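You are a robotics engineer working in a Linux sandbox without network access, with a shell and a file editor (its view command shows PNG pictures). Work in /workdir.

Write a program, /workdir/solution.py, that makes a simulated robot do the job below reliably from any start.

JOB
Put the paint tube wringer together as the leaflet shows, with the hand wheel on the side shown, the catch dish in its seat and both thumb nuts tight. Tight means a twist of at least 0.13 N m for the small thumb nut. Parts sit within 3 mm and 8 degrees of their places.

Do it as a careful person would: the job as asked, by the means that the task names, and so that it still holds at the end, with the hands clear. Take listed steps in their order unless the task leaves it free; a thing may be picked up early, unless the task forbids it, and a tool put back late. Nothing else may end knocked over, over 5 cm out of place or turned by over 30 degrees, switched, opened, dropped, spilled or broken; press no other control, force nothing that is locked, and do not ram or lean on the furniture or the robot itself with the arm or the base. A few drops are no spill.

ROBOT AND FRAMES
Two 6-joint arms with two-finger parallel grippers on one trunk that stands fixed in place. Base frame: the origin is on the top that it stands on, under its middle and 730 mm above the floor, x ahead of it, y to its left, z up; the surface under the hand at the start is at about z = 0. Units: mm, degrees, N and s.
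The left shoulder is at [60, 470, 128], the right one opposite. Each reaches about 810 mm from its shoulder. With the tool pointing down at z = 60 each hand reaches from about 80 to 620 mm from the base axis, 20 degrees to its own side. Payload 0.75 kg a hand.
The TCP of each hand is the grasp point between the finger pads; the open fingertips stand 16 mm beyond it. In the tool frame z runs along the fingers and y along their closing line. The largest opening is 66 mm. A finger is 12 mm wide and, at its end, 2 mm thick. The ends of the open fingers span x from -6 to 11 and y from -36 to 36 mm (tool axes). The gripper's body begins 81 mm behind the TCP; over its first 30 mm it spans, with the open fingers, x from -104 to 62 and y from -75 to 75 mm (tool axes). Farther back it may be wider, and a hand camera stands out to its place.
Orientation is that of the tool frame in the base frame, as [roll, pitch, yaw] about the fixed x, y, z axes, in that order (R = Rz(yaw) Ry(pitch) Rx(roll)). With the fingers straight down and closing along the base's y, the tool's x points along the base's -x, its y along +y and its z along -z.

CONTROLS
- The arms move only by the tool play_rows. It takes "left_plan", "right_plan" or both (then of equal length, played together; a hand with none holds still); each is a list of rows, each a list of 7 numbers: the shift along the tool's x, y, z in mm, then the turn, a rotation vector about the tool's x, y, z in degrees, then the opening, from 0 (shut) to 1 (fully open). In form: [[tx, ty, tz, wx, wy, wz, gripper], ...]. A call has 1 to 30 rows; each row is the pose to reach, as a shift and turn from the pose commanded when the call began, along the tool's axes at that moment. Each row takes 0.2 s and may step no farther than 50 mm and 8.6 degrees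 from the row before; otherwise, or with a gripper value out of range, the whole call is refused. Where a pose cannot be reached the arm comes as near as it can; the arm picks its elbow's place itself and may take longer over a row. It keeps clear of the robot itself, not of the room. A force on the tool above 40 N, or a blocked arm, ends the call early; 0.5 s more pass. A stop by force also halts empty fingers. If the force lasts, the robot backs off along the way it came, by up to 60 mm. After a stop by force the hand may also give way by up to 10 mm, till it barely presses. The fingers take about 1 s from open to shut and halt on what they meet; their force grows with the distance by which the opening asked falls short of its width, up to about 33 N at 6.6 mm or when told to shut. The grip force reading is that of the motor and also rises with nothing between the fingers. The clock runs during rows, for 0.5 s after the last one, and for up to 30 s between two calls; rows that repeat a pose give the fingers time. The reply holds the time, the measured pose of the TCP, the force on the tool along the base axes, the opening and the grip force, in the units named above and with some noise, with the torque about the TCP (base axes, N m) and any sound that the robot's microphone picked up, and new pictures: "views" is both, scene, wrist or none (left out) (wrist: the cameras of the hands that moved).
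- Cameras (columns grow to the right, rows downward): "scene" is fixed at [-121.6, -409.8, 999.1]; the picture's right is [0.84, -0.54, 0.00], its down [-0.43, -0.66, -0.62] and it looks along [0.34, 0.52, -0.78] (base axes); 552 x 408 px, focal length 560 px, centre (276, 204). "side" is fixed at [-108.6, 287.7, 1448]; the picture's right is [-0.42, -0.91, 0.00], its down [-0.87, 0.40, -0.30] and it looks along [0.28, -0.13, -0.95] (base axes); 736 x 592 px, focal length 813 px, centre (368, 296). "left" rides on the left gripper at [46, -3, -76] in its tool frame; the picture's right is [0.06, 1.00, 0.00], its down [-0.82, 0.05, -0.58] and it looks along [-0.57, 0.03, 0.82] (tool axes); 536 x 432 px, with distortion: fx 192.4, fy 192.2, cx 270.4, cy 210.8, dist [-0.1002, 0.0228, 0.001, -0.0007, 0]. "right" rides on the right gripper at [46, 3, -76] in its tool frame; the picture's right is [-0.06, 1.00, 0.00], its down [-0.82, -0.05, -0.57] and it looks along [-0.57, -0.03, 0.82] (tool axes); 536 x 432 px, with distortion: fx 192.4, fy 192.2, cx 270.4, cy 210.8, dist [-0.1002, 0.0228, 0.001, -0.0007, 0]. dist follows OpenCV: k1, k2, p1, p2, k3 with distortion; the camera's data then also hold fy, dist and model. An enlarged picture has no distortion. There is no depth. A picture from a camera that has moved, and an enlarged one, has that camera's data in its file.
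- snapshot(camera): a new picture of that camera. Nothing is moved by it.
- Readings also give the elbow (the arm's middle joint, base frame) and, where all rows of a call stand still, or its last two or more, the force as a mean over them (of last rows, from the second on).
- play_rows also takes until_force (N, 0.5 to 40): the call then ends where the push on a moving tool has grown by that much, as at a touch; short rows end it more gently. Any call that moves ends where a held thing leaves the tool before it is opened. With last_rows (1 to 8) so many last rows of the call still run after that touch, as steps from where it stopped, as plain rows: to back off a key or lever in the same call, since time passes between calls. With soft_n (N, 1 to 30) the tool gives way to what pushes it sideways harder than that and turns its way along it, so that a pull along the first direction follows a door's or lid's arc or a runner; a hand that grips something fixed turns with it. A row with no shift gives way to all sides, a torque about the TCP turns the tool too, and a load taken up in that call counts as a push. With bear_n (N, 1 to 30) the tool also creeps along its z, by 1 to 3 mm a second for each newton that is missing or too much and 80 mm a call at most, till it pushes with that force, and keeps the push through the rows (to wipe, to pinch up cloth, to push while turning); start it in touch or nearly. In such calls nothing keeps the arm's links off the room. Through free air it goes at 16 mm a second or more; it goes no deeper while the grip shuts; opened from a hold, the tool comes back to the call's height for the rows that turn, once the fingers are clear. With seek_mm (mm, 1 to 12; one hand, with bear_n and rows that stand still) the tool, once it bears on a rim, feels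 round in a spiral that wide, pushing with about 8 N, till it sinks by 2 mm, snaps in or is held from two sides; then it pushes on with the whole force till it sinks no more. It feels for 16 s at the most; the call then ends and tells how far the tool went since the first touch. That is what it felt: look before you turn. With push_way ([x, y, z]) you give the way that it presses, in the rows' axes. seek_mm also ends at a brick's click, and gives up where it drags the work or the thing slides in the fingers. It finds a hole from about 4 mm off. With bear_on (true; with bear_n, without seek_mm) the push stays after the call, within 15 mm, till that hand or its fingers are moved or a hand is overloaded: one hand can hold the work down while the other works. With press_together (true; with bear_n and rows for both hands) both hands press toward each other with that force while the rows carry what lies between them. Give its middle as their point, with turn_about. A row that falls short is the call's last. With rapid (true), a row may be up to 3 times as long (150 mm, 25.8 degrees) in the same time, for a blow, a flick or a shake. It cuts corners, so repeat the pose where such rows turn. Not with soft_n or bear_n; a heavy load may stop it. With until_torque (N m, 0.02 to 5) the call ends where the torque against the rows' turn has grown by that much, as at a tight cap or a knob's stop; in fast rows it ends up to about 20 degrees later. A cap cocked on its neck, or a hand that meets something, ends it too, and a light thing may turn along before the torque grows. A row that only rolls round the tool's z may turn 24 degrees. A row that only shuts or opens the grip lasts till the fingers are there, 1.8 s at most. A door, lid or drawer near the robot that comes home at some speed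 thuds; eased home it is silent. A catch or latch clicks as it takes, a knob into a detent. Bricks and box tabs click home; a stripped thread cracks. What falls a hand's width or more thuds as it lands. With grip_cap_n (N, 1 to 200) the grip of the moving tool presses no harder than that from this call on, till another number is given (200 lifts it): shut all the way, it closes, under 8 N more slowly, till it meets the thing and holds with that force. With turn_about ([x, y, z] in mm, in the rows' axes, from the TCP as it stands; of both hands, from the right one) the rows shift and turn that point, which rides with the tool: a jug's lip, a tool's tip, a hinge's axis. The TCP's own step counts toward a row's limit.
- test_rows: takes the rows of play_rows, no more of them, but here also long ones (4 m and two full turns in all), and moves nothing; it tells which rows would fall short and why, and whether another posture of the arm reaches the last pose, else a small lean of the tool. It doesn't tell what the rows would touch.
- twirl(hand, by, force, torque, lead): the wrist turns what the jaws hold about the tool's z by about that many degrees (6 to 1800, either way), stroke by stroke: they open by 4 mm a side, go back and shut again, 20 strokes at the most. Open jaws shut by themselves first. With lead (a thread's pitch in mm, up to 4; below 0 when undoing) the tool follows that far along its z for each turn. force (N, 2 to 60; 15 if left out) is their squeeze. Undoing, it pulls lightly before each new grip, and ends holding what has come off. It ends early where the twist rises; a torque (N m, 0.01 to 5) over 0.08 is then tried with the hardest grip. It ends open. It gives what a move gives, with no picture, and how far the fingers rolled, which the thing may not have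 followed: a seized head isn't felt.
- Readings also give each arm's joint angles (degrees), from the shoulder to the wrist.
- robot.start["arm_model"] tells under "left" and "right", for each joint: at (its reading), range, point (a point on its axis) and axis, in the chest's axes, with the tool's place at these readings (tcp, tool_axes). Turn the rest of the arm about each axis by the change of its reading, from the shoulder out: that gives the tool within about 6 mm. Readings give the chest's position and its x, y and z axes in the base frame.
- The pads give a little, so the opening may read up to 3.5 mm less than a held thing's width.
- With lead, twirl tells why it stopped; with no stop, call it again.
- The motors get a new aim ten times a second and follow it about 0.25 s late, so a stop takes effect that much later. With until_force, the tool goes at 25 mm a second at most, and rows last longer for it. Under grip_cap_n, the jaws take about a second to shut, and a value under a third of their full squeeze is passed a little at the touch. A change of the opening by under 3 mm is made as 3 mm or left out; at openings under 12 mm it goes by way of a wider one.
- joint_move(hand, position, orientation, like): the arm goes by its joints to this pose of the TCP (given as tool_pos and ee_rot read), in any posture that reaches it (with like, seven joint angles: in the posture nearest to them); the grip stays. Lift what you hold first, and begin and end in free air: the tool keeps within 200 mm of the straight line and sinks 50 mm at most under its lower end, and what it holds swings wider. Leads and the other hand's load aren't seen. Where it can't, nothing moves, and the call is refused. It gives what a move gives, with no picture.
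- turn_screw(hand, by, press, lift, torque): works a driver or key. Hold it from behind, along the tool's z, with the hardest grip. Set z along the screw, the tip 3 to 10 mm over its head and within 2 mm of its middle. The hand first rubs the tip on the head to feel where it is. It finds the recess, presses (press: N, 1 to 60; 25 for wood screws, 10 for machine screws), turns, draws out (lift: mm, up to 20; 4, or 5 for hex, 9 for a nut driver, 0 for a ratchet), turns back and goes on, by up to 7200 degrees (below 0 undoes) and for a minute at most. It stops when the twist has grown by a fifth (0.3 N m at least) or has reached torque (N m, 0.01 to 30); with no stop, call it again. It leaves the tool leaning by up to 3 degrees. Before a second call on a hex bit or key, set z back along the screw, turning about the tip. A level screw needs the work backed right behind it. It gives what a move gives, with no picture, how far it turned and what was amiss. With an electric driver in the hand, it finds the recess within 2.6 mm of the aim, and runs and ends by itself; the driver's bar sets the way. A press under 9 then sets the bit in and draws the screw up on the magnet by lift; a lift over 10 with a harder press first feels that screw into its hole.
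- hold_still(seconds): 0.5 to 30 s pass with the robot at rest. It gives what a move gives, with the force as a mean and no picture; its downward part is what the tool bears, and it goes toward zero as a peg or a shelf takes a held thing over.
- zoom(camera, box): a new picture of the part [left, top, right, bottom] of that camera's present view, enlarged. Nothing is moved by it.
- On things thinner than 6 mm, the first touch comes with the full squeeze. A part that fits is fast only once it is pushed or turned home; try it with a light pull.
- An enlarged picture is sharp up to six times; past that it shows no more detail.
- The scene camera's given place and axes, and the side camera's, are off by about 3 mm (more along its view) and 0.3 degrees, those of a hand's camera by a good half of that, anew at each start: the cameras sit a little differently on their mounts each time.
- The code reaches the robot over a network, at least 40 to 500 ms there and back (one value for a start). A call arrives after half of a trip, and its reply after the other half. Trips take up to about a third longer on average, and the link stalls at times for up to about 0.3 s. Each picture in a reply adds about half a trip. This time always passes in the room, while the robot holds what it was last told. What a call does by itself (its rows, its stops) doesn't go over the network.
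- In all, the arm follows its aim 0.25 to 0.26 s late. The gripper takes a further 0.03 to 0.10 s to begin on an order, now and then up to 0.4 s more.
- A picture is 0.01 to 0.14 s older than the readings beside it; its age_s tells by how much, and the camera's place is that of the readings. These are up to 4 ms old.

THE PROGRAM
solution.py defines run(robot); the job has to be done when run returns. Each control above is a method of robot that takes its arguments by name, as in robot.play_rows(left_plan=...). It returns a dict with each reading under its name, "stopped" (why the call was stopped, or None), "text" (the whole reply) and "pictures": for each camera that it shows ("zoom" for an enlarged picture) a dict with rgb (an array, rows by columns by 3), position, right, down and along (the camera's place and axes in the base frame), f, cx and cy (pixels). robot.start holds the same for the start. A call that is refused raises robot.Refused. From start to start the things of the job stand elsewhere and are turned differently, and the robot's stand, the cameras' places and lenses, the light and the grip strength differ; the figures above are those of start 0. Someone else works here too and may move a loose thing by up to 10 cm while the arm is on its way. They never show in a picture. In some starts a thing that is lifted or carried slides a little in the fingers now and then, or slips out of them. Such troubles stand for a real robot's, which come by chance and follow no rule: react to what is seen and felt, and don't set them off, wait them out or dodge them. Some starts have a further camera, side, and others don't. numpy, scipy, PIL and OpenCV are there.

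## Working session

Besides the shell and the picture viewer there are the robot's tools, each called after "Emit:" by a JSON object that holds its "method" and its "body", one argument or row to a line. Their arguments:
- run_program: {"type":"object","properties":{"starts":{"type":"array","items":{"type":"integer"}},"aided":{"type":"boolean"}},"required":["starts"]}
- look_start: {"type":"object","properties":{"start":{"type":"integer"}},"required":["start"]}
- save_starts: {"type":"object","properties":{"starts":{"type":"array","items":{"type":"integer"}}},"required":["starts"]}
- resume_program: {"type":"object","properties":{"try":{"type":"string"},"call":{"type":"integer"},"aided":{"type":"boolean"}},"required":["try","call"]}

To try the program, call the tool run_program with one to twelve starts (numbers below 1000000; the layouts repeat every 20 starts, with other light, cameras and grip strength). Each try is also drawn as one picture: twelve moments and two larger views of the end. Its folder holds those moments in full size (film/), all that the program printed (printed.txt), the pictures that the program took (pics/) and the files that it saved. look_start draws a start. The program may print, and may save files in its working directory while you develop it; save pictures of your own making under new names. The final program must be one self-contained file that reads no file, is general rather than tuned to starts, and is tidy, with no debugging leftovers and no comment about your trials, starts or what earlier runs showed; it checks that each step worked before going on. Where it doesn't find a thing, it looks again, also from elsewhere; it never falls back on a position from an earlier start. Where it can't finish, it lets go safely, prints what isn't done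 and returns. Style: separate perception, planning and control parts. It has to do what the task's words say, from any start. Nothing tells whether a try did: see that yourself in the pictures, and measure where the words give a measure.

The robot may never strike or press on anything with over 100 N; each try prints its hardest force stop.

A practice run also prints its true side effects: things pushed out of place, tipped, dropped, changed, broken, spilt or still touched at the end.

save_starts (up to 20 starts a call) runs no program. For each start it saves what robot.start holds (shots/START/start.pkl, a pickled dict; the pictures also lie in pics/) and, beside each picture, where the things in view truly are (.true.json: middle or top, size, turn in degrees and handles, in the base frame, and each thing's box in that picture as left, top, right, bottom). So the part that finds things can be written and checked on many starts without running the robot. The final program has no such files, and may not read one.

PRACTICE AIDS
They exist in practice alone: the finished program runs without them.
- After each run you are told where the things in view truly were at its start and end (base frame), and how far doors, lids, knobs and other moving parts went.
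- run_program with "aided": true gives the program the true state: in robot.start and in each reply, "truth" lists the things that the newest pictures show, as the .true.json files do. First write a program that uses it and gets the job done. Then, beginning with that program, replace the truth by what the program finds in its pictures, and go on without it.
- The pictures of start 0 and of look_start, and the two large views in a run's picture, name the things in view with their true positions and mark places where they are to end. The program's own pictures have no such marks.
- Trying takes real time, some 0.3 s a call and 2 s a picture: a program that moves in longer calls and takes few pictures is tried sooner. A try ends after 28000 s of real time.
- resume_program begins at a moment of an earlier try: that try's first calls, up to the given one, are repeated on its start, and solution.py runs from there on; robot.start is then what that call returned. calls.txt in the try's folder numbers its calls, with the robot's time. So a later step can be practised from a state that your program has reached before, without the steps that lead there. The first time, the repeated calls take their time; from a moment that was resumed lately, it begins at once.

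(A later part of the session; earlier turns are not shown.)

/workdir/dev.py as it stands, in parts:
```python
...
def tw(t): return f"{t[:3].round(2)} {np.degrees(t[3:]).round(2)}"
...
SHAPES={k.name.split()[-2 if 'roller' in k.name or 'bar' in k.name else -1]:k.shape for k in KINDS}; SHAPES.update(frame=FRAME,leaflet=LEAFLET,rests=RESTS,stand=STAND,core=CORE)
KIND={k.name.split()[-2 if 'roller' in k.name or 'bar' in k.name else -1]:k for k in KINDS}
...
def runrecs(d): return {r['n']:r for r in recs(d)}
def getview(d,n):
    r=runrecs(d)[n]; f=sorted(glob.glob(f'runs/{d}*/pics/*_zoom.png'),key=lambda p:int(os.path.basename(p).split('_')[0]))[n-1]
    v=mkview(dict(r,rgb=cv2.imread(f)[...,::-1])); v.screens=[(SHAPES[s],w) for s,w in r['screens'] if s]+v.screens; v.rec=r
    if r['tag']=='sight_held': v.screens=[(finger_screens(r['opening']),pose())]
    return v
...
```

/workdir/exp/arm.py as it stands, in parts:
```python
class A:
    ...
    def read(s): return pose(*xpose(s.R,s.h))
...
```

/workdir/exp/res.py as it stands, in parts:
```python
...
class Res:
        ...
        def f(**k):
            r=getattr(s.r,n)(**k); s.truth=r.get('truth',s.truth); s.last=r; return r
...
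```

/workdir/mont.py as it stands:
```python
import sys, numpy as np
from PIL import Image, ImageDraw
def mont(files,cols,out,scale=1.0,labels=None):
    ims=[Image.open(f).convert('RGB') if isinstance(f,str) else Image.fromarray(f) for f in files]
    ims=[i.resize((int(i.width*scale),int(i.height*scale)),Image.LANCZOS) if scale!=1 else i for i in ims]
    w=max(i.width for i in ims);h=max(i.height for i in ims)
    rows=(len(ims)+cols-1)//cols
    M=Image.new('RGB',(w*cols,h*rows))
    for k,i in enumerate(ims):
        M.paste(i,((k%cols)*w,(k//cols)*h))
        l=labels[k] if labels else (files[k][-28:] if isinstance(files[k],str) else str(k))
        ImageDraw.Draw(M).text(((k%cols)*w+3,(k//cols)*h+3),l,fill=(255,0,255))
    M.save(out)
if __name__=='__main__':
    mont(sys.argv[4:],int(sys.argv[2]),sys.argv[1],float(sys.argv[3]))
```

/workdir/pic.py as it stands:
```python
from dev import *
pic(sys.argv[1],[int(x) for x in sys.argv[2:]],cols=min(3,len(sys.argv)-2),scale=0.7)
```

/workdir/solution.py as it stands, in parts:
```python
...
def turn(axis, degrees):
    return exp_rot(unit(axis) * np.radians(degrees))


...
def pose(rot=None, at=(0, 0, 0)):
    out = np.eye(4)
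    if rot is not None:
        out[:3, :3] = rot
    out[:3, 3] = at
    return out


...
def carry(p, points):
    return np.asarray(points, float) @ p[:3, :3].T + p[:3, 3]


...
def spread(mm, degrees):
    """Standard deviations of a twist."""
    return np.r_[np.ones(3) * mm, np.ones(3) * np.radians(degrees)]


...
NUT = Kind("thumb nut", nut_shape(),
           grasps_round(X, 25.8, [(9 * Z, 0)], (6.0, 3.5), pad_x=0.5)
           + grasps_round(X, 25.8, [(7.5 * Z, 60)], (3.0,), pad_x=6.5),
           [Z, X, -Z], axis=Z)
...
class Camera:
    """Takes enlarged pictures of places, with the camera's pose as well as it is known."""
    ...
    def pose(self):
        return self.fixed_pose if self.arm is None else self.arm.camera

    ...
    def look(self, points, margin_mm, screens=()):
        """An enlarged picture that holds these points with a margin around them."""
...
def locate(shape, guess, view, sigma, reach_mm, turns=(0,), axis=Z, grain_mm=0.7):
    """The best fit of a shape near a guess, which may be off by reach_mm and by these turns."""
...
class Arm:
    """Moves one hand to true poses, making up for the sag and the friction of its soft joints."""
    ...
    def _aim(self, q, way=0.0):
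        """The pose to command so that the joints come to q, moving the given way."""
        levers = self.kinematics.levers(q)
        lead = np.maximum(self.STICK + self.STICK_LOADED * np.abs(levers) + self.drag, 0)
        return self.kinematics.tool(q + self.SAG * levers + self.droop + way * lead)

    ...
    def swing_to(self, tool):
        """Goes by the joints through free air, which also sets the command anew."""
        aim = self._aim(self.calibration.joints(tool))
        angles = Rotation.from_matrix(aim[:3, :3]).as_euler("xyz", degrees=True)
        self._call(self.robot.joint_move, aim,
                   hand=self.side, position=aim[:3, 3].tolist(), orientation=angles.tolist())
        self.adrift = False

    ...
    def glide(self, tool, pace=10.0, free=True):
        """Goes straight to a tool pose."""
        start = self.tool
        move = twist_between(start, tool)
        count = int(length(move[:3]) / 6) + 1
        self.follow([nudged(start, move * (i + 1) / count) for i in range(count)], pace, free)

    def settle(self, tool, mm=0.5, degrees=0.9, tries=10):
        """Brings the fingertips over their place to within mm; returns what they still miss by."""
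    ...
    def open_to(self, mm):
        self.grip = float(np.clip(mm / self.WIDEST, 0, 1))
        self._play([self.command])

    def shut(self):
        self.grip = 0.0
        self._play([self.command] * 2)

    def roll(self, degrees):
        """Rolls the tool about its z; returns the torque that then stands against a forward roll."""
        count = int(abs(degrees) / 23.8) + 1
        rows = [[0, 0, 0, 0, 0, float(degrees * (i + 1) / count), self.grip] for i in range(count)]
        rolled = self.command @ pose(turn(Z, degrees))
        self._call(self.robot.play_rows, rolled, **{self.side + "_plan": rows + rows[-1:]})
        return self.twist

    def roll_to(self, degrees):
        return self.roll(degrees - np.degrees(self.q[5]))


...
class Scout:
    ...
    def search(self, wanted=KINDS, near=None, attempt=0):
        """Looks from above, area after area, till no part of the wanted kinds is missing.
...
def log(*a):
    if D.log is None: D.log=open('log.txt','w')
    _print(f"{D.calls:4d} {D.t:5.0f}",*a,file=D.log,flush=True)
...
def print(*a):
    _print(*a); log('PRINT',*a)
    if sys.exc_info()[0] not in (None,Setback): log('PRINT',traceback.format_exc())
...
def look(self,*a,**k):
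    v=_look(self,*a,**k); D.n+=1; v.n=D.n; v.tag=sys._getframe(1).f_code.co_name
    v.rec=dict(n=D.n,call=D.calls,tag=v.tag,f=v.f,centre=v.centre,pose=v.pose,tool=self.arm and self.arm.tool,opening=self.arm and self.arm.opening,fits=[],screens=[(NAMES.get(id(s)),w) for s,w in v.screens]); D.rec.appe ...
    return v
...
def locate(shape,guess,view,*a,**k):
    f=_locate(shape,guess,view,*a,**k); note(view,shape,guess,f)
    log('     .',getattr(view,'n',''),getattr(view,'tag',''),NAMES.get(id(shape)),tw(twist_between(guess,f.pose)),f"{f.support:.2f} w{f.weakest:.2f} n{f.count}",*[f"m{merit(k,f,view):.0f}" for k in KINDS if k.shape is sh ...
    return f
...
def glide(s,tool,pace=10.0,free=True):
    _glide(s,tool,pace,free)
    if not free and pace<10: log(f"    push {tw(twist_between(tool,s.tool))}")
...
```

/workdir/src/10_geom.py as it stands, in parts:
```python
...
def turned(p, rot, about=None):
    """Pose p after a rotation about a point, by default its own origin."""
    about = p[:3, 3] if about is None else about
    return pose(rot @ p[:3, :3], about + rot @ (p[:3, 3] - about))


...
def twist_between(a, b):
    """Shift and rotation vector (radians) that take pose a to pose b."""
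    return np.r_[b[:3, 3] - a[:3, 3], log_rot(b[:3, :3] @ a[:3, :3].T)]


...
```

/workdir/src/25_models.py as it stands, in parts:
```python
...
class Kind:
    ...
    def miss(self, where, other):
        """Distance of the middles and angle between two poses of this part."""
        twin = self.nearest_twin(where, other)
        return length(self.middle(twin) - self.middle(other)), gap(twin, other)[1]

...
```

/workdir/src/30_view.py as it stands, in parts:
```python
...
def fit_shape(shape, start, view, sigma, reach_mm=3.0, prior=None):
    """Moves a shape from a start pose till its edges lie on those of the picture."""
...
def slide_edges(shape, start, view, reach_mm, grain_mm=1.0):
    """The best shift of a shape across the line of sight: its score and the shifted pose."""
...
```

Emit:
{"method": "run_program", "body": {
  "starts": [120,121,122,123,124,125,126,127,128,129]
}}

```text
start 120: the program ran to its end; ended at 1114 s after 653 calls; force stops 0; side effects: none; picture: runs/031_start120/film.png
truly, at the start (base frame, mm): hand wheel roller middle [236.0, 350.0, 22.0], turned -164.0 degrees; plain roller middle [385.0, 310.0, 30.0], turned -90.0 degrees; bearing block middle [377.0, 485.0, 22.0], turned -106.0 degrees; bearing block middle [225.0, 265.0, 22.0], turned 30.0 degrees; bridge bar middle [385.0, -90.0, 26.0], turned -90.0 degrees; catch dish middle [309.0, -123.0, 21.0], turned -127.0 degrees; small thumb nut middle [262.0, 18.0, 19.0], turned -175.0 degrees; small thumb nut middle [210.0, 81.0, 19.0], turned -129.0 degrees
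truly, at the end (base frame, mm): hand wheel roller middle [360.0, 98.0, 36.0], turned -89.0 degrees; plain roller middle [359.0, 107.0, 56.0], turned -89.0 degrees; bearing block middle [359.0, 151.0, 69.0], turned -89.0 degrees; bearing block middle [359.0, 61.0, 69.0], turned -89.0 degrees; bridge bar middle [360.0, 106.0, 84.0], turned -89.0 degrees; catch dish middle [303.0, 106.0, 28.0], turned -76.0 degrees; small thumb nut middle [344.0, 62.0, 95.0], turned 176.0 degrees; small thumb nut middle [375.0, 152.0, 95.0], turned -128.0 degrees; wringer frame middle [333.0, 107.0, 56.0], turned -89.0 degrees; tube wringer board middle [340.0, 105.0, 15.0], turned -90.0 degrees
bearing block: the bearing block is not where it was
bridge bar: the fingers do not get round it
The wringer is together and both nuts are tight.

start 121: the program ran to its end; ended at 1218 s after 697 calls; force stops 0; side effects: none; picture: runs/031_start121/film.png
truly, at the start (base frame, mm): hand wheel roller middle [205.0, 138.0, 25.0], turned 91.0 degrees; plain roller middle [385.0, 160.0, 30.0], turned -90.0 degrees; bearing block middle [455.0, 177.0, 22.0], turned 120.0 degrees; bearing block middle [286.0, 261.0, 22.0], turned -119.0 degrees; bridge bar middle [385.0, -240.0, 26.0], turned -90.0 degrees; catch dish middle [231.0, -336.0, 21.0], turned -172.0 degrees; small thumb nut middle [265.0, -209.0, 19.0], turned -23.0 degrees; small thumb nut middle [238.0, -407.0, 19.0], turned -161.0 degrees; wringer frame middle [334.0, -45.0, 56.0], turned -90.0 degrees; tube wringer board middle [340.0, -45.0, 15.0], turned -90.0 degrees; tube wringer leaflet middle [603.0, -21.0, 133.0], turned -92.0 degrees
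truly, at the end (base frame, mm): hand wheel roller middle [358.0, -62.0, 36.0], turned -92.0 degrees; plain roller middle [359.0, -52.0, 56.0], turned -92.0 degrees; bearing block middle [357.0, -97.0, 69.0], turned -92.0 degrees; bearing block middle [361.0, -8.0, 69.0], turned 88.0 degrees; bridge bar middle [359.0, -52.0, 84.0], turned -92.0 degrees; catch dish middle [303.0, -49.0, 28.0], turned 146.0 degrees; small thumb nut middle [376.0, -7.0, 95.0], turned 142.0 degrees; small thumb nut middle [341.0, -96.0, 95.0], turned -158.0 degrees; wringer frame middle [333.0, -51.0, 56.0], turned -92.0 degrees
The wringer is together and both nuts are tight.

start 122: the program ran to its end; ended at 1292 s after 650 calls; force stops 0; side effects: none; picture: runs/031_start122/film.png
truly, at the start (base frame, mm): hand wheel roller middle [187.0, 90.0, 19.0], turned 30.0 degrees; plain roller middle [385.0, 310.0, 30.0], turned -90.0 degrees; bearing block middle [454.0, 345.0, 22.0], turned -179.0 degrees; bearing block middle [204.0, 274.0, 22.0], turned 154.0 degrees; bridge bar middle [385.0, -90.0, 26.0], turned -90.0 degrees; catch dish middle [271.0, -170.0, 21.0], turned 157.0 degrees; small thumb nut middle [202.0, -31.0, 19.0], turned -5.0 degrees; small thumb nut middle [260.0, -301.0, 19.0], turned -101.0 degrees; wringer frame middle [334.0, 105.0, 56.0], turned -90.0 degrees; tube wringer board middle [340.0, 105.0, 15.0], turned -90.0 degrees; tube wringer leaflet middle [606.0, 68.0, 133.0], turned -89.0 degrees
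truly, at the end (base frame, mm): hand wheel roller middle [360.0, 96.0, 36.0], turned -90.0 degrees; plain roller middle [359.0, 106.0, 56.0], turned -90.0 degrees; bearing block middle [359.0, 151.0, 69.0], turned 90.0 degrees; bearing block middle [359.0, 60.0, 69.0], turned -90.0 degrees; bridge bar middle [361.0, 105.0, 84.0], turned -90.0 degrees; catch dish middle [303.0, 106.0, 28.0], turned -62.0 degrees; small thumb nut middle [376.0, 151.0, 95.0], turned -4.0 degrees; small thumb nut middle [344.0, 60.0, 95.0], turned 52.0 degrees; wringer frame middle [334.0, 105.0, 56.0], turned -90.0 degrees; tube wringer board middle [340.0, 105.0, 15.0], turned -90.0 degrees
bearing block: the bearing block is not where it was
catch dish: the catch dish has shifted in the fingers
The wringer is together and both nuts are tight.

start 123: the program ran to its end; ended at 895 s after 627 calls; force stops 0; side effects: none; picture: runs/031_start123/film.png
truly, at the start (base frame, mm): hand wheel roller middle [249.0, 304.0, 25.0], turned -151.0 degrees; plain roller middle [384.0, 260.0, 30.0], turned -90.0 degrees; bearing block middle [423.0, 395.0, 22.0], turned -92.0 degrees; bearing block middle [209.0, 119.0, 22.0], turned -11.0 degrees; bridge bar middle [385.0, -140.0, 26.0], turned -90.0 degrees; catch dish middle [220.0, -180.0, 21.0], turned -165.0 degrees; small thumb nut middle [216.0, -259.0, 19.0], turned 157.0 degrees; small thumb nut middle [306.0, -216.0, 19.0], turned -151.0 degrees; wringer frame middle [334.0, 55.0, 56.0], turned -90.0 degrees; tube wringer board middle [340.0, 55.0, 15.0], turned -90.0 degrees; tube wringer leaflet middle [598.0, 40.0, 133.0], turned -91.0 degrees
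truly, at the end (base frame, mm): hand wheel roller middle [355.0, 48.0, 36.0], turned -93.0 degrees; plain roller middle [356.0, 57.0, 56.0], turned -93.0 degrees; bearing block middle [358.0, 102.0, 69.0], turned -93.0 degrees; bearing block middle [353.0, 12.0, 69.0], turned 87.0 degrees; bridge bar middle [355.0, 58.0, 84.0], turned -94.0 degrees; catch dish middle [299.0, 61.0, 28.0], turned 161.0 degrees; small thumb nut middle [337.0, 14.0, 95.0], turned 135.0 degrees; small thumb nut middle [374.0, 102.0, 95.0], turned -22.0 degrees; wringer frame middle [330.0, 59.0, 56.0], turned -93.0 degrees
The wringer is together and both nuts are tight.

start 124: the program ran to its end; ended at 1201 s after 776 calls; force stops 0; side effects: none; picture: runs/031_start124/film.png
truly, at the start (base frame, mm): hand wheel roller middle [391.0, 362.0, 24.0], turned -99.0 degrees; plain roller middle [385.0, 160.0, 30.0], turned -90.0 degrees; bearing block middle [289.0, 406.0, 11.0], turned 77.0 degrees; bearing block middle [466.0, 259.0, 22.0], turned -168.0 degrees; bridge bar middle [385.0, -240.0, 26.0], turned -90.0 degrees; catch dish middle [203.0, -339.0, 21.0], turned 58.0 degrees; small thumb nut middle [307.0, -434.0, 19.0], turned 60.0 degrees; small thumb nut middle [247.0, -178.0, 19.0], turned -131.0 degrees; wringer frame middle [334.0, -45.0, 56.0], turned -90.0 degrees; tube wringer board middle [340.0, -45.0, 15.0], turned -90.0 degrees; tube wringer leaflet middle [604.0, -65.0, 133.0], turned -92.0 degrees
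truly, at the end (base frame, mm): hand wheel roller middle [358.0, -47.0, 36.0], turned -87.0 degrees; plain roller middle [359.0, -38.0, 56.0], turned 93.0 degrees; bearing block middle [356.0, 7.0, 69.0], turned -87.0 degrees; bearing block middle [361.0, -83.0, 69.0], turned -87.0 degrees; bridge bar middle [358.0, -37.0, 84.0], turned -86.0 degrees; catch dish middle [302.0, -41.0, 28.0], turned 27.0 degrees; small thumb nut middle [345.0, -83.0, 95.0], turned 82.0 degrees; small thumb nut middle [371.0, 9.0, 95.0], turned 177.0 degrees
plain roller: the left arm stopped in row 7 (left hand): the held thing left the tool; the commanded pose is now the measured one
The wringer is together and both nuts are tight.

start 125: the program ran to its end; ended at 842 s after 576 calls; force stops 0; side effects: none; picture: runs/031_start125/film.png
truly, at the start (base frame, mm): hand wheel roller middle [320.0, 257.0, 25.0], turned -94.0 degrees; plain roller middle [384.0, 310.0, 30.0], turned -90.0 degrees; bearing block middle [252.0, 217.0, 22.0], turned 123.0 degrees; bearing block middle [477.0, 380.0, 22.0], turned -145.0 degrees; bridge bar middle [385.0, -90.0, 26.0], turned -90.0 degrees; catch dish middle [281.0, -49.0, 21.0], turned -105.0 degrees; small thumb nut middle [280.0, -286.0, 19.0], turned -40.0 degrees; small thumb nut middle [296.0, -158.0, 19.0], turned 38.0 degrees; wringer frame middle [334.0, 105.0, 56.0], turned -90.0 degrees; tube wringer board middle [340.0, 105.0, 15.0], turned -90.0 degrees; tube wringer leaflet middle [617.0, 113.0, 133.0], turned -90.0 degrees
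truly, at the end (base frame, mm): hand wheel roller middle [360.0, 96.0, 36.0], turned -90.0 degrees; plain roller middle [360.0, 105.0, 56.0], turned -90.0 degrees; bearing block middle [360.0, 60.0, 69.0], turned 90.0 degrees; bearing block middle [360.0, 150.0, 69.0], turned 90.0 degrees; bridge bar middle [360.0, 104.0, 84.0], turned -90.0 degrees; catch dish middle [303.0, 105.0, 28.0], turned -35.0 degrees; small thumb nut middle [344.0, 60.0, 95.0], turned -169.0 degrees; small thumb nut middle [376.0, 150.0, 95.0], turned 149.0 degrees; wringer frame middle [334.0, 105.0, 56.0], turned -90.0 degrees; tube wringer board middle [340.0, 105.0, 15.0], turned -90.0 degrees
The wringer is together and both nuts are tight.

start 126: the program ran to its end; ended at 983 s after 662 calls; force stops 0; side effects: none; picture: runs/031_start126/film.png
truly, at the start (base frame, mm): hand wheel roller middle [293.0, 172.0, 25.0], turned -38.0 degrees; plain roller middle [385.0, 260.0, 30.0], turned -90.0 degrees; bearing block middle [393.0, 355.0, 22.0], turned -103.0 degrees; bearing block middle [407.0, 457.0, 22.0], turned -13.0 degrees; bridge bar middle [385.0, -140.0, 26.0], turned -90.0 degrees; catch dish middle [452.0, -311.0, 21.0], turned 175.0 degrees; small thumb nut middle [211.0, -302.0, 19.0], turned -39.0 degrees; small thumb nut middle [449.0, -169.0, 19.0], turned -179.0 degrees; wringer frame middle [334.0, 55.0, 56.0], turned -90.0 degrees; tube wringer board middle [340.0, 55.0, 15.0], turned -90.0 degrees; tube wringer leaflet middle [613.0, 86.0, 133.0], turned -89.0 degrees
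truly, at the end (base frame, mm): hand wheel roller middle [357.0, 49.0, 36.0], turned -92.0 degrees; plain roller middle [357.0, 57.0, 56.0], turned -92.0 degrees; bearing block middle [355.0, 12.0, 69.0], turned 88.0 degrees; bearing block middle [358.0, 102.0, 69.0], turned -92.0 degrees; bridge bar middle [357.0, 58.0, 84.0], turned -92.0 degrees; catch dish middle [300.0, 60.0, 28.0], turned 163.0 degrees; small thumb nut middle [340.0, 13.0, 95.0], turned -47.0 degrees; small thumb nut middle [374.0, 102.0, 95.0], turned 41.0 degrees; wringer frame middle [331.0, 58.0, 56.0], turned -92.0 degrees
bearing block: the bearing block is not where it was
The wringer is together and both nuts are tight.

start 127: the program ran to its end; ended at 1010 s after 636 calls; force stops 0; side effects: none; picture: runs/031_start127/film.png
truly, at the start (base frame, mm): hand wheel roller middle [254.0, 131.0, 25.0], turned -44.0 degrees; plain roller middle [385.0, 160.0, 30.0], turned -90.0 degrees; bearing block middle [232.0, 37.0, 22.0], turned 3.0 degrees; bearing block middle [454.0, 285.0, 22.0], turned -66.0 degrees; bridge bar middle [385.0, -240.0, 26.0], turned -90.0 degrees; catch dish middle [211.0, -411.0, 21.0], turned 8.0 degrees; small thumb nut middle [273.0, -415.0, 19.0], turned -8.0 degrees; small thumb nut middle [211.0, -87.0, 19.0], turned -105.0 degrees; wringer frame middle [334.0, -45.0, 56.0], turned -90.0 degrees; tube wringer board middle [340.0, -45.0, 15.0], turned -90.0 degrees; tube wringer leaflet middle [611.0, -112.0, 133.0], turned -90.0 degrees
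truly, at the end (base frame, mm): hand wheel roller middle [358.0, -48.0, 36.0], turned -86.0 degrees; plain roller middle [357.0, -38.0, 56.0], turned -86.0 degrees; bearing block middle [361.0, -83.0, 69.0], turned -86.0 degrees; bearing block middle [355.0, 7.0, 69.0], turned -86.0 degrees; bridge bar middle [357.0, -37.0, 84.0], turned -86.0 degrees; catch dish middle [301.0, -42.0, 28.0], turned 163.0 degrees; small thumb nut middle [345.0, -84.0, 95.0], turned 21.0 degrees; small thumb nut middle [370.0, 8.0, 95.0], turned -93.0 degrees
The wringer is together and both nuts are tight.

start 128: the program ran to its end; ended at 1120 s after 669 calls; force stops 0; side effects: none; picture: runs/031_start128/film.png
truly, at the start (base frame, mm): hand wheel roller middle [556.0, 255.0, 13.0], turned -90.0 degrees; plain roller middle [384.0, 160.0, 30.0], turned -90.0 degrees; bearing block middle [308.0, 122.0, 22.0], turned -60.0 degrees; bearing block middle [314.0, 408.0, 10.0], turned 5.0 degrees; bridge bar middle [385.0, -240.0, 26.0], turned -90.0 degrees; catch dish middle [288.0, -144.0, 21.0], turned 72.0 degrees; small thumb nut middle [227.0, -63.0, 19.0], turned 77.0 degrees; small thumb nut middle [419.0, -368.0, 19.0], turned -111.0 degrees; wringer frame middle [334.0, -45.0, 56.0], turned -90.0 degrees; tube wringer board middle [340.0, -45.0, 15.0], turned -90.0 degrees; tube wringer leaflet middle [602.0, -64.0, 133.0], turned -92.0 degrees
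truly, at the end (base frame, mm): hand wheel roller middle [360.0, -61.0, 36.0], turned -93.0 degrees; plain roller middle [361.0, -51.0, 56.0], turned -93.0 degrees; bearing block middle [357.0, -96.0, 69.0], turned 87.0 degrees; bearing block middle [363.0, -6.0, 69.0], turned 87.0 degrees; bridge bar middle [360.0, -52.0, 84.0], turned -93.0 degrees; catch dish middle [303.0, -49.0, 28.0], turned 19.0 degrees; small thumb nut middle [379.0, -8.0, 95.0], turned 3.0 degrees; small thumb nut middle [342.0, -96.0, 95.0], turned -107.0 degrees
The wringer is together and both nuts are tight.

start 129: the program ran to its end; ended at 1160 s after 648 calls; force stops 0; side effects: none; picture: runs/031_start129/film.png
truly, at the start (base frame, mm): hand wheel roller middle [208.0, 138.0, 23.0], turned 39.0 degrees; plain roller middle [385.0, 210.0, 30.0], turned -90.0 degrees; bearing block middle [470.0, 290.0, 22.0], turned -136.0 degrees; bearing block middle [328.0, 255.0, 22.0], turned -17.0 degrees; bridge bar middle [385.0, -190.0, 26.0], turned -90.0 degrees; catch dish middle [271.0, -146.0, 21.0], turned 38.0 degrees; small thumb nut middle [330.0, -319.0, 19.0], turned -105.0 degrees; small thumb nut middle [272.0, -277.0, 19.0], turned 165.0 degrees; wringer frame middle [334.0, 5.0, 56.0], turned -90.0 degrees; tube wringer board middle [340.0, 5.0, 15.0], turned -90.0 degrees; tube wringer leaflet middle [618.0, 16.0, 133.0], turned -90.0 degrees
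truly, at the end (base frame, mm): hand wheel roller middle [360.0, -6.0, 36.0], turned -91.0 degrees; plain roller middle [360.0, 4.0, 56.0], turned -91.0 degrees; bearing block middle [362.0, 48.0, 69.0], turned -91.0 degrees; bearing block middle [361.0, -42.0, 69.0], turned 89.0 degrees; bridge bar middle [361.0, 5.0, 84.0], turned -91.0 degrees; catch dish middle [304.0, 5.0, 28.0], turned -23.0 degrees; small thumb nut middle [344.0, -41.0, 95.0], turned -113.0 degrees; small thumb nut middle [377.0, 49.0, 95.0], turned -63.0 degrees
The wringer is together and both nuts are tight.
```

```bash
cd /workdir; grep -B6 "do not get round" runs/031_start120/log.txt | cut -c1-170; echo; grep -B7 "has shifted" runs/031_start122/log.txt | cut -c1-170; echo; for f in runs/031*/log.txt; do grep -B1 "DONE thumb" $f | grep stroke | sed -E 's/.*stroke//; s/open.*//' | tr '\n' ' '; echo; done
```

```text
 220   445     built bearing block [ 0.2 -0.6  0. ] [-0.1 -0.1 -0.1]
 220   445 DONE bearing block frame [361.2 107.8  12. ] [0. 0. 0.] (79s/69.3)
 220   445 == bridge bar left final=True cost 40 open 64 [385.8 -84.5  35.2] [175.  30.  88.] -> [361.2 110.6  93.9] [180.  30.  90.] (0s/0.1)
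 222   452      . 74 sight_loose bridge [-2.9  0.1 -0.3] [-0.1  4.  -0.1] 0.94 w0.93 n222 m193
 226   458     settle [ 0.2 -0.9  0.2] [-0.2 -0.   0.3] elbow 39 (3s/1.2)
 233   470     settle [ 1.2 -1.3  4.2] [-0.5  0.   0. ] elbow 39 (8s/3.7)
 233   470 PRINT bridge bar: the fingers do not get round it

 597  1171 == catch dish right final=True cost 45 open 64 [ 276.2 -159.9   34.6] [-180.  -30. -120.] -> [295.6 103.9  41.9] [180. -30.  20.] (0s/0.3)
 600  1181      . 138 sight_loose dish [-0.7  0.3  0.8] [-0.   0.2  0. ] 0.96 w0.93 n140 m129
 603  1187     settle [ 0.3  0.3 -1.1] [ 0.1 -0.2 -0.1] elbow 74 (1s/0.5)
 604  1190     settle [-0.3 -0.1  0.1] [-0.1 -0.1  0. ] elbow 75 (0s/0.0)
 605  1192     shut 46.5 (2s/1.3)
 607  1195      . 139 sight_held dish [-2.7  0.2  0.8] [-0.5 -9.7 -0.4] 0.54 w0.51 n128 m-14
 607  1195      . 139 sight_held dish [-2.7  0.4  0.5] [ -1.4 -10.2  -1.2] 0.54 w0.51 n127 m-14
 607  1195 PRINT catch dish: the catch dish has shifted in the fingers

 5 idle 0.12 [14 29 32 30]   5 idle 0.14 [34 28 23]  
 5 idle 0.09 [40 34 31]   5 idle 0.08 [35 38 40]  
 5 idle 0.12 [19 26 28 29]   5 idle 0.12 [15  9 23 31 32]  
 5 idle 0.12 [14 25 29 35]   5 idle 0.12 [43 35 32]  
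 5 idle 0.12 [32 37 28]   5 idle 0.11 [25 30 31]  
 5 idle 0.13 [29 21 14 10 11 27]   5 idle 0.10 [11 15 24 29 30]  

 5 idle 0.11 [18 25 23 19  6 12 -6 11]   5 idle 0.12 [15 23 24 16 20  6 -3 18]  
 5 idle 0.10 [30 35 34]   5 idle 0.07 [29 18 16 11 36 44]  
 5 idle 0.10 [11 16 19 25 35 35]   5 idle 0.10 [32 35 38]  
```

View /workdir/runs/029_start101/film.png

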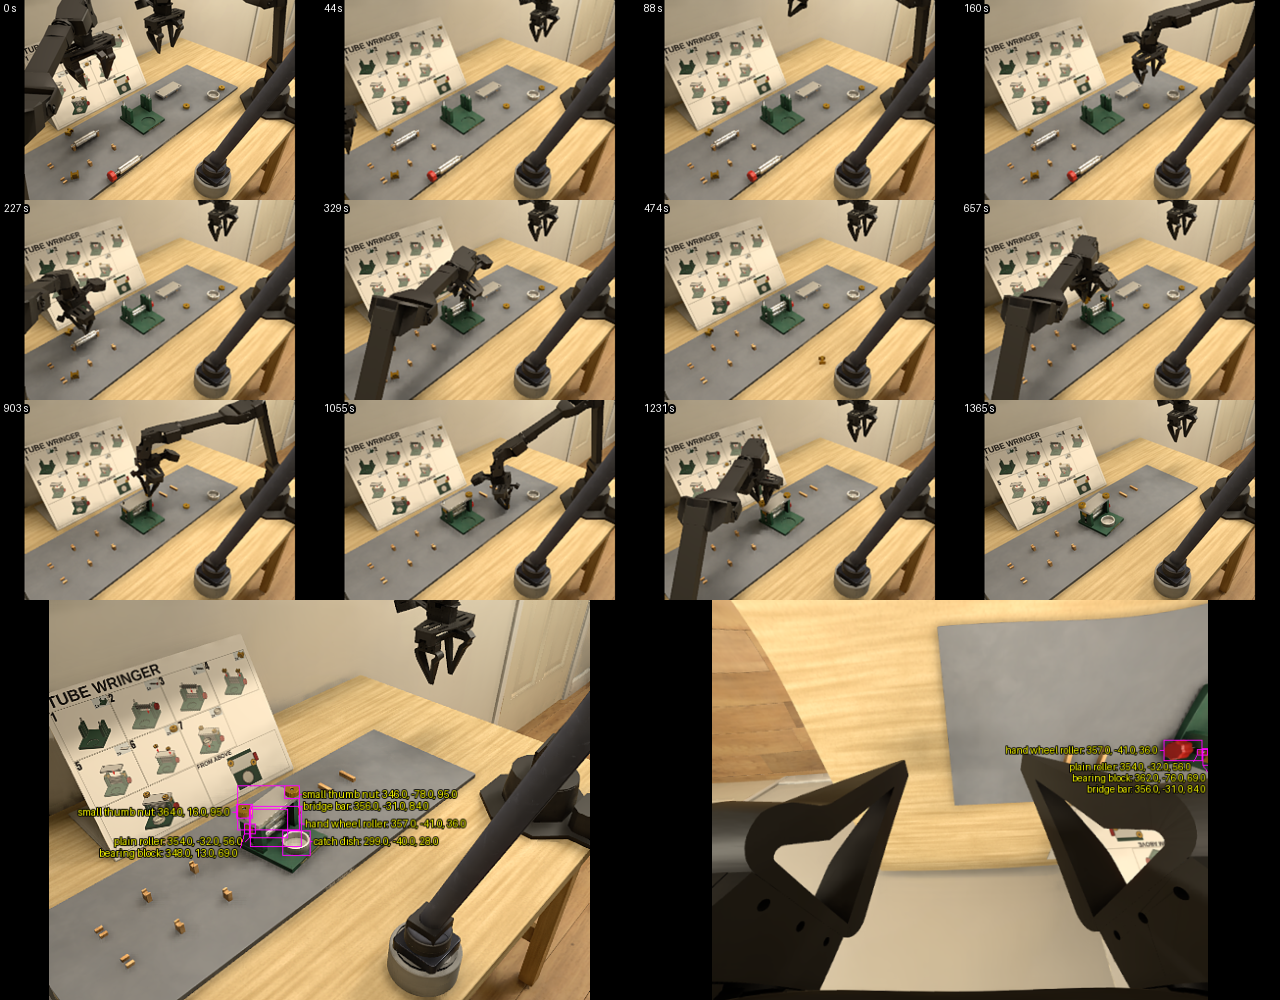

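```bash
cd /workdir && ls runs/031_start126 | head; tail -2 runs/031_start126/log.txt | cut -c1-150; ls -t exp | head -8; grep -n -E "DONE thumb|stroke 5 |stroke 23|nut height" runs/031_start127/log.txt | grep -B3 "DONE thumb" | cut -c1-150; cat $(grep -l "undo\|roll(-" exp/*.py | grep -v dbg | xargs ls -t | head -1) | head -50
```

```text
calls.txt
film
film.png
log.txt
pics
printed.txt
rec.pkl
solution.py
 662   983 TRUTH []
 662   983 real 970
u1.py
dbg.py
s1.py
n1.py
res.py
g1.py
m1.py
e5.py
245: 377   644    stroke 23.5 idle 0.12 [-1 -2 -4  1  2  2  5 22] open 24.4 drift [ 1.   1.1 -0.9] [] [] (9s/15.1)
253: 388   656    nut height 0.0 right (6s/6.0)
254: 396   665    stroke 5 idle 0.11 [18 25 23 19  6 12 -6 11] open 24.4 drift [-1.2  1.  -1. ] [] [] (9s/15.3)
255: 401   673 DONE thumb nut frame [359.9 -45.7  12. ] [ 0.  0. -0.] (239s/270.1)
--
339: 581   921    stroke 23.5 idle 0.13 [-2 -1  3  1  1  3  1 24] open 24.4 drift [-0.1 -1.  -0.2] [] [] (9s/17.0)
347: 594   938    nut height 0.0 left (9s/6.4)
348: 602   946    stroke 5 idle 0.12 [15 23 24 16 20  6 -3 18] open 24.4 drift [ 2.   1.9 -0.1] [] [] (9s/14.7)
349: 607   955 DONE thumb nut frame [357.5 -38.6  12. ] [0. 0. 4.] (282s/325.9)
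def run(robot):
    R=Res(robot); side='left' if robot.start['left_opening']<50 else 'right'
    arm=Arm(R,side); arm.grip=42/66; cam=Camera(R,side,arm)
    def yaw():
        y=[t['yaw'] for t in R.truth if 'nut' in t['name'] and t['centre'][2]>50]; f=[(t['yaw'],t['centre'][:2]) for t in R.truth if 'frame' in t['name']]
        return y[0]-f[0][0] if y and f else 0
    arm.command=arm._aim(arm.q)
    arm.glide(shifted(arm.tool,25*Z),5); arm.swing_to(arm.tool); arm.roll_to(-100)
    def see(guess):
        v=cam.look(carry(guess,NUT.shape.hull),10); return locate(NUT.shape,guess,v,spread(5,3),10).pose
    nut=see(arm.tool@pose(turn(X,180),(2,0,45.5)))
    def grip(px,tipz):
        nonlocal nut
        for i in range(2):
            tool=pose(swing(arm.tool[:3,2],-nut[:3,2])@arm.tool[:3,:3],carry(nut,(tipz+16)*Z))@pose(None,-px*X)
            arm.glide(tool,5); arm.settle(tool,.5,1.5,5); nut=see(nut)
        arm.shut(); nut=see(nut)
        return (inverse(arm.tool)@nut)[:3,3], arm.opening, R.last.get(side+'_grip_force')
    def about(d,px,n=1,wait=1):
        rows=[]
        for i in range(n):
            p=turned(pose(),turn(Z,d*(i+1)/n),px*X); rows.append([*map(float,p[:3,3]),0,0,d*(i+1)/n,arm.grip])
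        arm._call(R.play_rows,arm.command@p,**{side+'_plan':rows+rows[-1:]*wait}); return f"{arm.twist*100:.0f}@{yaw():.0f}"
    for px,tipz,step,n in ((0.5,4.5,8,5),(3.5,4.5,8,5),(0.5,8.5,8,5),(0.5,1.0,8,5),(3.5,1.0,8,5),(0.5,4.5,20,2),(0.5,1.0,20,2)):
        g=grip(px,tipz); out=[f"{yaw():.0f}"]
        for k in range(3):
            if yaw()<140: out.append(about(yaw()-143,0,2))
        out.append('|')
        out+=[about(step,0) for _ in range(n)]+[about(0,0)]
        nut=see(nut)
        print(px,tipz,*g,*out,(inverse(arm.tool)@nut)[:3,3],arm.opening)
        arm.roll(-1); arm.glide(arm.tool,free=False); arm.open_to(42); nut=see(nut)
```

```bash
cd /workdir && grep -B2 "DONE thumb" runs/031_start126/log.txt | cut -c1-200; cat exp/res.py; cat > exp/n2.py <<'E'
def run(robot):
    R=Res(robot); side='left' if robot.start['left_tool_pos'][2]<robot.start['right_tool_pos'][2] else 'right'
    arm=Arm(R,side); cam=Camera(R,side,arm); sg=1 if side=='left' else -1
    def yaw():
        y=sorted([t for t in R.truth if 'nut' in t['name'] and t['centre'][2]>50],key=lambda t:-sg*t['centre'][1]); f=[t['yaw'] for t in R.truth if 'bridge' in t['name']]
        return y[0]['yaw']-f[0] if y and f else 0
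    arm.command=arm._aim(arm.q); arm.swing_to(arm.tool); arm.open_to(42); arm.roll_to(-60)
    print('idle on',[round(arm.roll(3),2) for _ in range(4)],'back',[round(arm.roll(-3),2) for _ in range(4)])
    def see(guess,r=10):
        v=cam.look(carry(guess,NUT.shape.hull),12); return locate(NUT.shape,guess,v,spread(5,3),r).pose
    nut=see(see(arm.tool@pose(turn(X,180),(2,0,52))))
    for i in range(2):
        tool=pose(arm.tool[:3,:3],carry(nut,6.5*Z))@pose(None,(-2,0,-16))
        arm.glide(tool,5); arm.settle(tool,.5,1.5,5); nut=see(nut)
    arm.shut(); print(side,'yaw',yaw(),arm.opening,R.last.get(side+'_grip_force'))
    print('undo',*[f"{arm.roll(-3)*100:.0f}@{yaw():.0f}" for _ in range(18)])
    print('on',*[f"{arm.roll(3)*100:.0f}@{yaw():.0f}" for _ in range(22)])
E
cat src/*.py exp/res.py exp/n2.py > solution.py; python3 -c "import solution"; sed -n '400,402p' runs/031_start127/calls.txt | cut -c1-150
```

```text
 446   688   ! play_rows head pan, tilt: [5.6, 50.8]
 447   689   ! play_rows head pan, tilt: [5.6, 50.8]
 447   689 DONE thumb nut frame [347.4  53.1  12. ] [ 0.  0. -2.] (271s/288.6)
--
 631   929   ! play_rows head pan, tilt: [5.6, 50.8]
 632   930   ! play_rows head pan, tilt: [5.6, 50.8]
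 632   930 DONE thumb nut frame [347.4  53.1  12. ] [ 0.  0. -2.] (241s/274.9)

ARM_MODEL={'left': {'point': [[60.0, 470.0, -48.0], [60.0, 470.0, 0.0], [60.0, 470.0, 0.0], [104.9, 434.0, 300.4], [261.0, 309.0, 303.6], [339.1, 246.5, 305.2], [337.4, 247.8, 200.5]], 'tcp': [336.0, 249.0, 105.5]}, 'right': {'point': [[60.0, -470.0, -48.0], [60.0, -470.0, 0.0], [60.0, -470.0, 0.0], [172.4, -315.5, 238.8], [287.4, -157.4, 281.4], [344.9, -78.4, 302.7], [343.3, -80.3, 198.0]], 'tcp': [341.9, -82.0, 103.0]}}
np.set_printoptions(precision=2,suppress=True,linewidth=200)
class Res:
    def __init__(s,robot):
        s.r=robot; s.Refused=robot.Refused; s.start=dict(robot.start); s.start['arm_model']=ARM_MODEL; s.truth=s.start.get('truth')
        s.start['pictures']={c:robot.snapshot(camera=c)['pictures'][c] for c in ('left','right','scene')}
    def __getattr__(s,n):
        def f(**k):
            r=getattr(s.r,n)(**k); s.truth=r.get('truth',s.truth); s.last=r; return r
        return f
400 671.3 s play_rows
401 672.6 s play_rows
402 678.7 s play_rows
```

Emit:
{"method": "resume_program", "body": {
  "try": "031_start127",
  "call": 401,
  "aided": true
}}

```text
start 127: the program ran to its end; ended at 740 s after 63 calls; force stops 0; side effects: wringer nut0 is still touched; picture: runs/032_start127/film.png
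truly, at the start (base frame, mm): hand wheel roller middle [254.0, 131.0, 25.0], turned -44.0 degrees; plain roller middle [385.0, 160.0, 30.0], turned -90.0 degrees; bearing block middle [232.0, 37.0, 22.0], turned 3.0 degrees; bearing block middle [454.0, 285.0, 22.0], turned -66.0 degrees; bridge bar middle [385.0, -240.0, 26.0], turned -90.0 degrees; catch dish middle [211.0, -411.0, 21.0], turned 8.0 degrees; small thumb nut middle [273.0, -415.0, 19.0], turned -8.0 degrees; small thumb nut middle [211.0, -87.0, 19.0], turned -105.0 degrees; wringer frame middle [334.0, -45.0, 56.0], turned -90.0 degrees; tube wringer board middle [340.0, -45.0, 15.0], turned -90.0 degrees; tube wringer leaflet middle [611.0, -112.0, 133.0], turned -90.0 degrees
truly, at the end (base frame, mm): hand wheel roller middle [360.0, -55.0, 36.0], turned -90.0 degrees; plain roller middle [360.0, -45.0, 56.0], turned -90.0 degrees; bearing block middle [360.0, -90.0, 69.0], turned -90.0 degrees; bearing block middle [360.0, 0.0, 69.0], turned -90.0 degrees; bridge bar middle [359.0, -46.0, 84.0], turned -90.0 degrees; catch dish middle [211.0, -411.0, 21.0], turned 8.0 degrees; small thumb nut middle [344.0, -90.0, 95.0], turned 2.0 degrees; small thumb nut middle [211.0, -87.0, 19.0], turned -105.0 degrees; wringer frame middle [334.0, -45.0, 56.0], turned -90.0 degrees; tube wringer board middle [340.0, -45.0, 15.0], turned -90.0 degrees; tube wringer leaflet middle [611.0, -112.0, 133.0], turned -90.0 degrees
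idle on [0.09, 0.08, 0.12, 0.12] back [-0.13, -0.15, -0.08, -0.1]
right yaw 107.0 24.8 24.2
undo -12@107 -19@107 -33@108 -37@109 -28@112 -26@115 -22@118 -23@121 -20@124 -13@127 -18@130 -16@133 -18@136 -15@140 -15@143 -15@146 -13@149 -11@152
on 14@150 16@147 14@144 15@141 16@138 15@135 10@93 19@93 4@93 20@93 26@93 35@93 37@93 28@93 30@93 30@93 20@93 23@93 17@93 21@93 34@93 37@92
```

```bash
cd /workdir; cat src/*.py > solution.py; cat > t33.py <<'E'
import glob,re,sys,numpy as np
w=lambda a:(a+180)%360-180
for f in sorted(sum([glob.glob(f'runs/{a}*/log.txt') for a in sys.argv[1:]],[])):
    L=open(f).read().split('\n'); T=eval([l for l in L if ' TRUTH ' in l][-1].split('TRUTH')[1]); S=[]; out=[]
    br=[t for t in T if 'bridge' in t[0]]
    for l in L:
        m=re.search(r'stroke ([\d.]+) idle [-\d.]+ \[([^]]*)\].*drift \[[^]]*\] (\[.*?\)\]|\[\]) (\[.*\]) \(',l)
        if m: S.append((m[2],eval(m[3]),eval(m[4])))
        if 'DONE thumb' in l and br:
            sg=1 if out else -1
            def y(s):
                n=sorted(s[1],key=lambda n:-sg*n[0][1]); return n[0][1] if n else np.nan
            end=sorted([t for t in T if 'nut' in t[0]],key=lambda t:-sg*t[1][1])
            out.append(f"{w(y(S[-2])-y(S[-1])):.0f} [{' '.join(S[-1][0].split())}] after {w(y(S[-1])-end[0][2]):.0f}")
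    print(f[5:-8].replace('_start',':'),'frame',br and br[0][2]+90,' | '.join(out))
E
python3 t33.py 027 029 030
```

```text
027:107 frame -1.0 9 [3 21 29 35] after 2 | 10 [16 26 37 37] after 1
027:84 frame -1.0 2 [6 32 35 31] after 1 | 2 [29 27 7 14 23] after 0
027:90 frame -2.0 13 [9 11 18 26 31 39] after 2 | 7 [27 19 11 7 16 28 23] after 0
027:91 frame -1.0 3 [29 28 21] after 0 | 8 [27 25 23] after 0
027:93 frame -1.0 
027:94 frame 0.0 6 [32 38 31] after -1 | 1 [27 27 23] after 0
027:96 frame 0.0 10 [28 30 31] after 0 | 3 [35 24 24] after 0
027:97 frame 0.0 8 [33 40 29] after 0 | 16 [17 18 21 29 32] after 0
029:101 frame 9.0 7 [15 22 29 28] after -9 | 2 [17 10 4 14 26 24 19 9] after 0
029:105 frame 0.0 
029:90 frame 0.0 nan [22 33 42] after nan | 7 [24 28 19 10 0 16 32] after 0
029:93 frame 0.0 1 [26 20 12 7 8 32 26] after 0 | 11 [15 25 24 27] after 0
030:104 frame 6.0 4 [14 28 20 8 5 12 29] after -6 | 4 [26 21 17 11 2 23] after 0
030:105 frame -1.0 7 [35 33 33] after 0 | 3 [11 12 26 32 26] after 0
030:108 frame 0.0 3 [25 25 20 20] after 0 | 1 [20 19 14 14 29 26] after 0
030:112 frame -1.0 12 [15 27 32 26] after 0 | 21 [9 20 15 24 33 38] after 0
```

```bash
cd /workdir && grep -E "sight_held dish|== catch" runs/031_start122/log.txt | cut -c1-150; python3 pic.py 031_start122 139 $(grep "sight_held dish" runs/031_start122/log.txt | awk '{print $4}' | uniq | tail -2)
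```

```text
 597  1171 == catch dish right final=True cost 45 open 64 [ 276.2 -159.9   34.6] [-180.  -30. -120.] -> [295.6 103.9  41.9] [180. -30.  20.] (0s/0.3)
 607  1195      . 139 sight_held dish [-2.7  0.2  0.8] [-0.5 -9.7 -0.4] 0.54 w0.51 n128 m-14
 607  1195      . 139 sight_held dish [-2.7  0.4  0.5] [ -1.4 -10.2  -1.2] 0.54 w0.51 n127 m-14
 619  1224 == catch dish right final=True cost 45 open 64 [ 276.2 -159.9   34.6] [-180.  -30. -120.] -> [295.6 103.9  41.9] [180. -30.  20.] (0s/0.3)
 629  1247      . 142 sight_held dish [-2.5  0.3  1.3] [-0.9 -9.7 -0.7] 0.57 w0.52 n128 m-10
 629  1247      . 142 sight_held dish [-2.5  0.4  0.9] [ -1.5 -10.3  -1.3] 0.57 w0.52 n129 m-10
 631  1254      . 143 sight_held dish [-0.   0.4 -0.5] [-1.7 -0.6 -1.4] 0.55 w0.50 n129 m31
 631  1254      . 143 sight_held dish [ 1.4 -0.  -0.3] [0.6 9.1 0.4] 0.90 w0.82 n128 m118
```

View /workdir/v/a.png

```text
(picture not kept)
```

```bash
cd /workdir && cat > t34.py <<'E'
# locate with extra short-reach starts, on recorded sight_held views
from dev import *
def locate2(shape, guess, view, sigma, reach_mm, turns=(0,), axis=Z, grain_mm=0.7):
    middle = carry(guess, shape.middle)
    slides = [slide_edges(shape, turned(guess, turn(axis, angle), middle), view, reach_mm, grain_mm) for angle in turns]
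    starts = [where for _, where in sorted(slides, key=lambda slide: -slide[0])[:3]] + [guess]
    fits = [fit_shape(shape, start, view, sigma, r * grain_mm, guess) for start in starts for r in (3.5,1.5)]
    best = max(fits, key=lambda fit: fit.support)
    return fit_shape(shape, best.pose, view, sigma, 1.5 * grain_mm, guess)
res={}
for d in sys.argv[1:]:
    for n,r in runrecs(d).items():
        if r['tag']!='sight_held': continue
        f=r['fits'][0]; v=getview(d,n); sh=SHAPES[f[0]]
        a,b=[L(sh,f[1],v,spread((3,1,3),(2,6,2)),3,(-5,0,5),Y) for L in (locate,locate2)]
        m=KIND[f[0]].miss(a.pose,b.pose); res.setdefault(f[0],[]).append((a.support,b.support,*m))
        if m[0]>.4 or m[1]>1.5: print(d,n,f[0],f'{a.support:.2f} {b.support:.2f}',tw(twist_between(f[1],a.pose)),tw(twist_between(f[1],b.pose)))
for k,v in res.items(): v=np.array(v); print(k,len(v),v[:,:2].mean(0),v[:,:2].min(0))
E
python3 t34.py 031_start122 031_start120 031_start124 031_start127 031_start129 031_start123 2>&1 | tail -20
```

```text
031_start122 46 plain 0.71 0.71 [-0.55  0.06  1.09] [ 0.  -0.5 -0. ] [-0.64 -0.02 -0.88] [-0.01 -2.91  0.14]
031_start122 47 plain 0.72 0.75 [ 0.05  0.03 -0.17] [-0.    0.07  0.02] [-0.06 -0.07 -2.22] [-0.01 -2.51  0.17]
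031_start122 139 dish 0.54 0.79 [-2.71  0.18  0.81] [-0.55 -9.74 -0.44] [-1.2   0.18  0.41] [-0.06 -0.55 -0.03]
031_start122 142 dish 0.57 0.77 [-2.53  0.26  1.32] [-0.89 -9.67 -0.71] [-1.1   0.21  1.07] [-0.18 -0.68 -0.1 ]
031_start122 143 dish 0.55 0.89 [-0.    0.36 -0.54] [-1.7  -0.61 -1.43] [ 1.3   0.04 -0.44] [0.47 8.15 0.28]
031_start120 42 plain 0.61 0.63 [2.26 0.58 2.11] [-0.08  7.16 -0.73] [ 0.45  0.33 -0.09] [-0.01  1.92 -0.26]
031_start120 114 nut 0.74 0.76 [0.53 0.04 0.7 ] [ 0.3   3.85 -0.02] [-0.12  0.07  0.99] [ 0.25 -0.28  0.  ]
031_start124 92 nut 0.77 0.77 [-0.61 -0.15  1.39] [ 0.7   2.44 -0.03] [-0.86 -0.1   1.26] [ 0.3  -0.11  0.  ]
031_start127 73 nut 0.77 0.81 [ 0.07  0.12 -0.08] [-0.37  0.11  0.02] [-0.26  0.26 -0.22] [-1.22 -3.06  0.01]
031_start127 95 nut 0.77 0.77 [-1.42  0.24  1.79] [-0.58 -0.65  0.07] [-0.75  0.15  1.11] [-0.32  2.02  0.05]
031_start123 45 plain 0.74 0.74 [ 0.04 -0.04 -0.13] [-0.    0.09  0.07] [-0.12 -0.14 -2.27] [-0.01 -2.73  0.21]
wheel 13 [0.74 0.74] [0.67 0.69]
plain 13 [0.72 0.72] [0.61 0.63]
block 28 [0.95 0.95] [0.87 0.87]
bridge 13 [0.89 0.89] [0.83 0.83]
nut 28 [0.79 0.79] [0.73 0.71]
dish 13 [0.78 0.84] [0.54 0.77]
```

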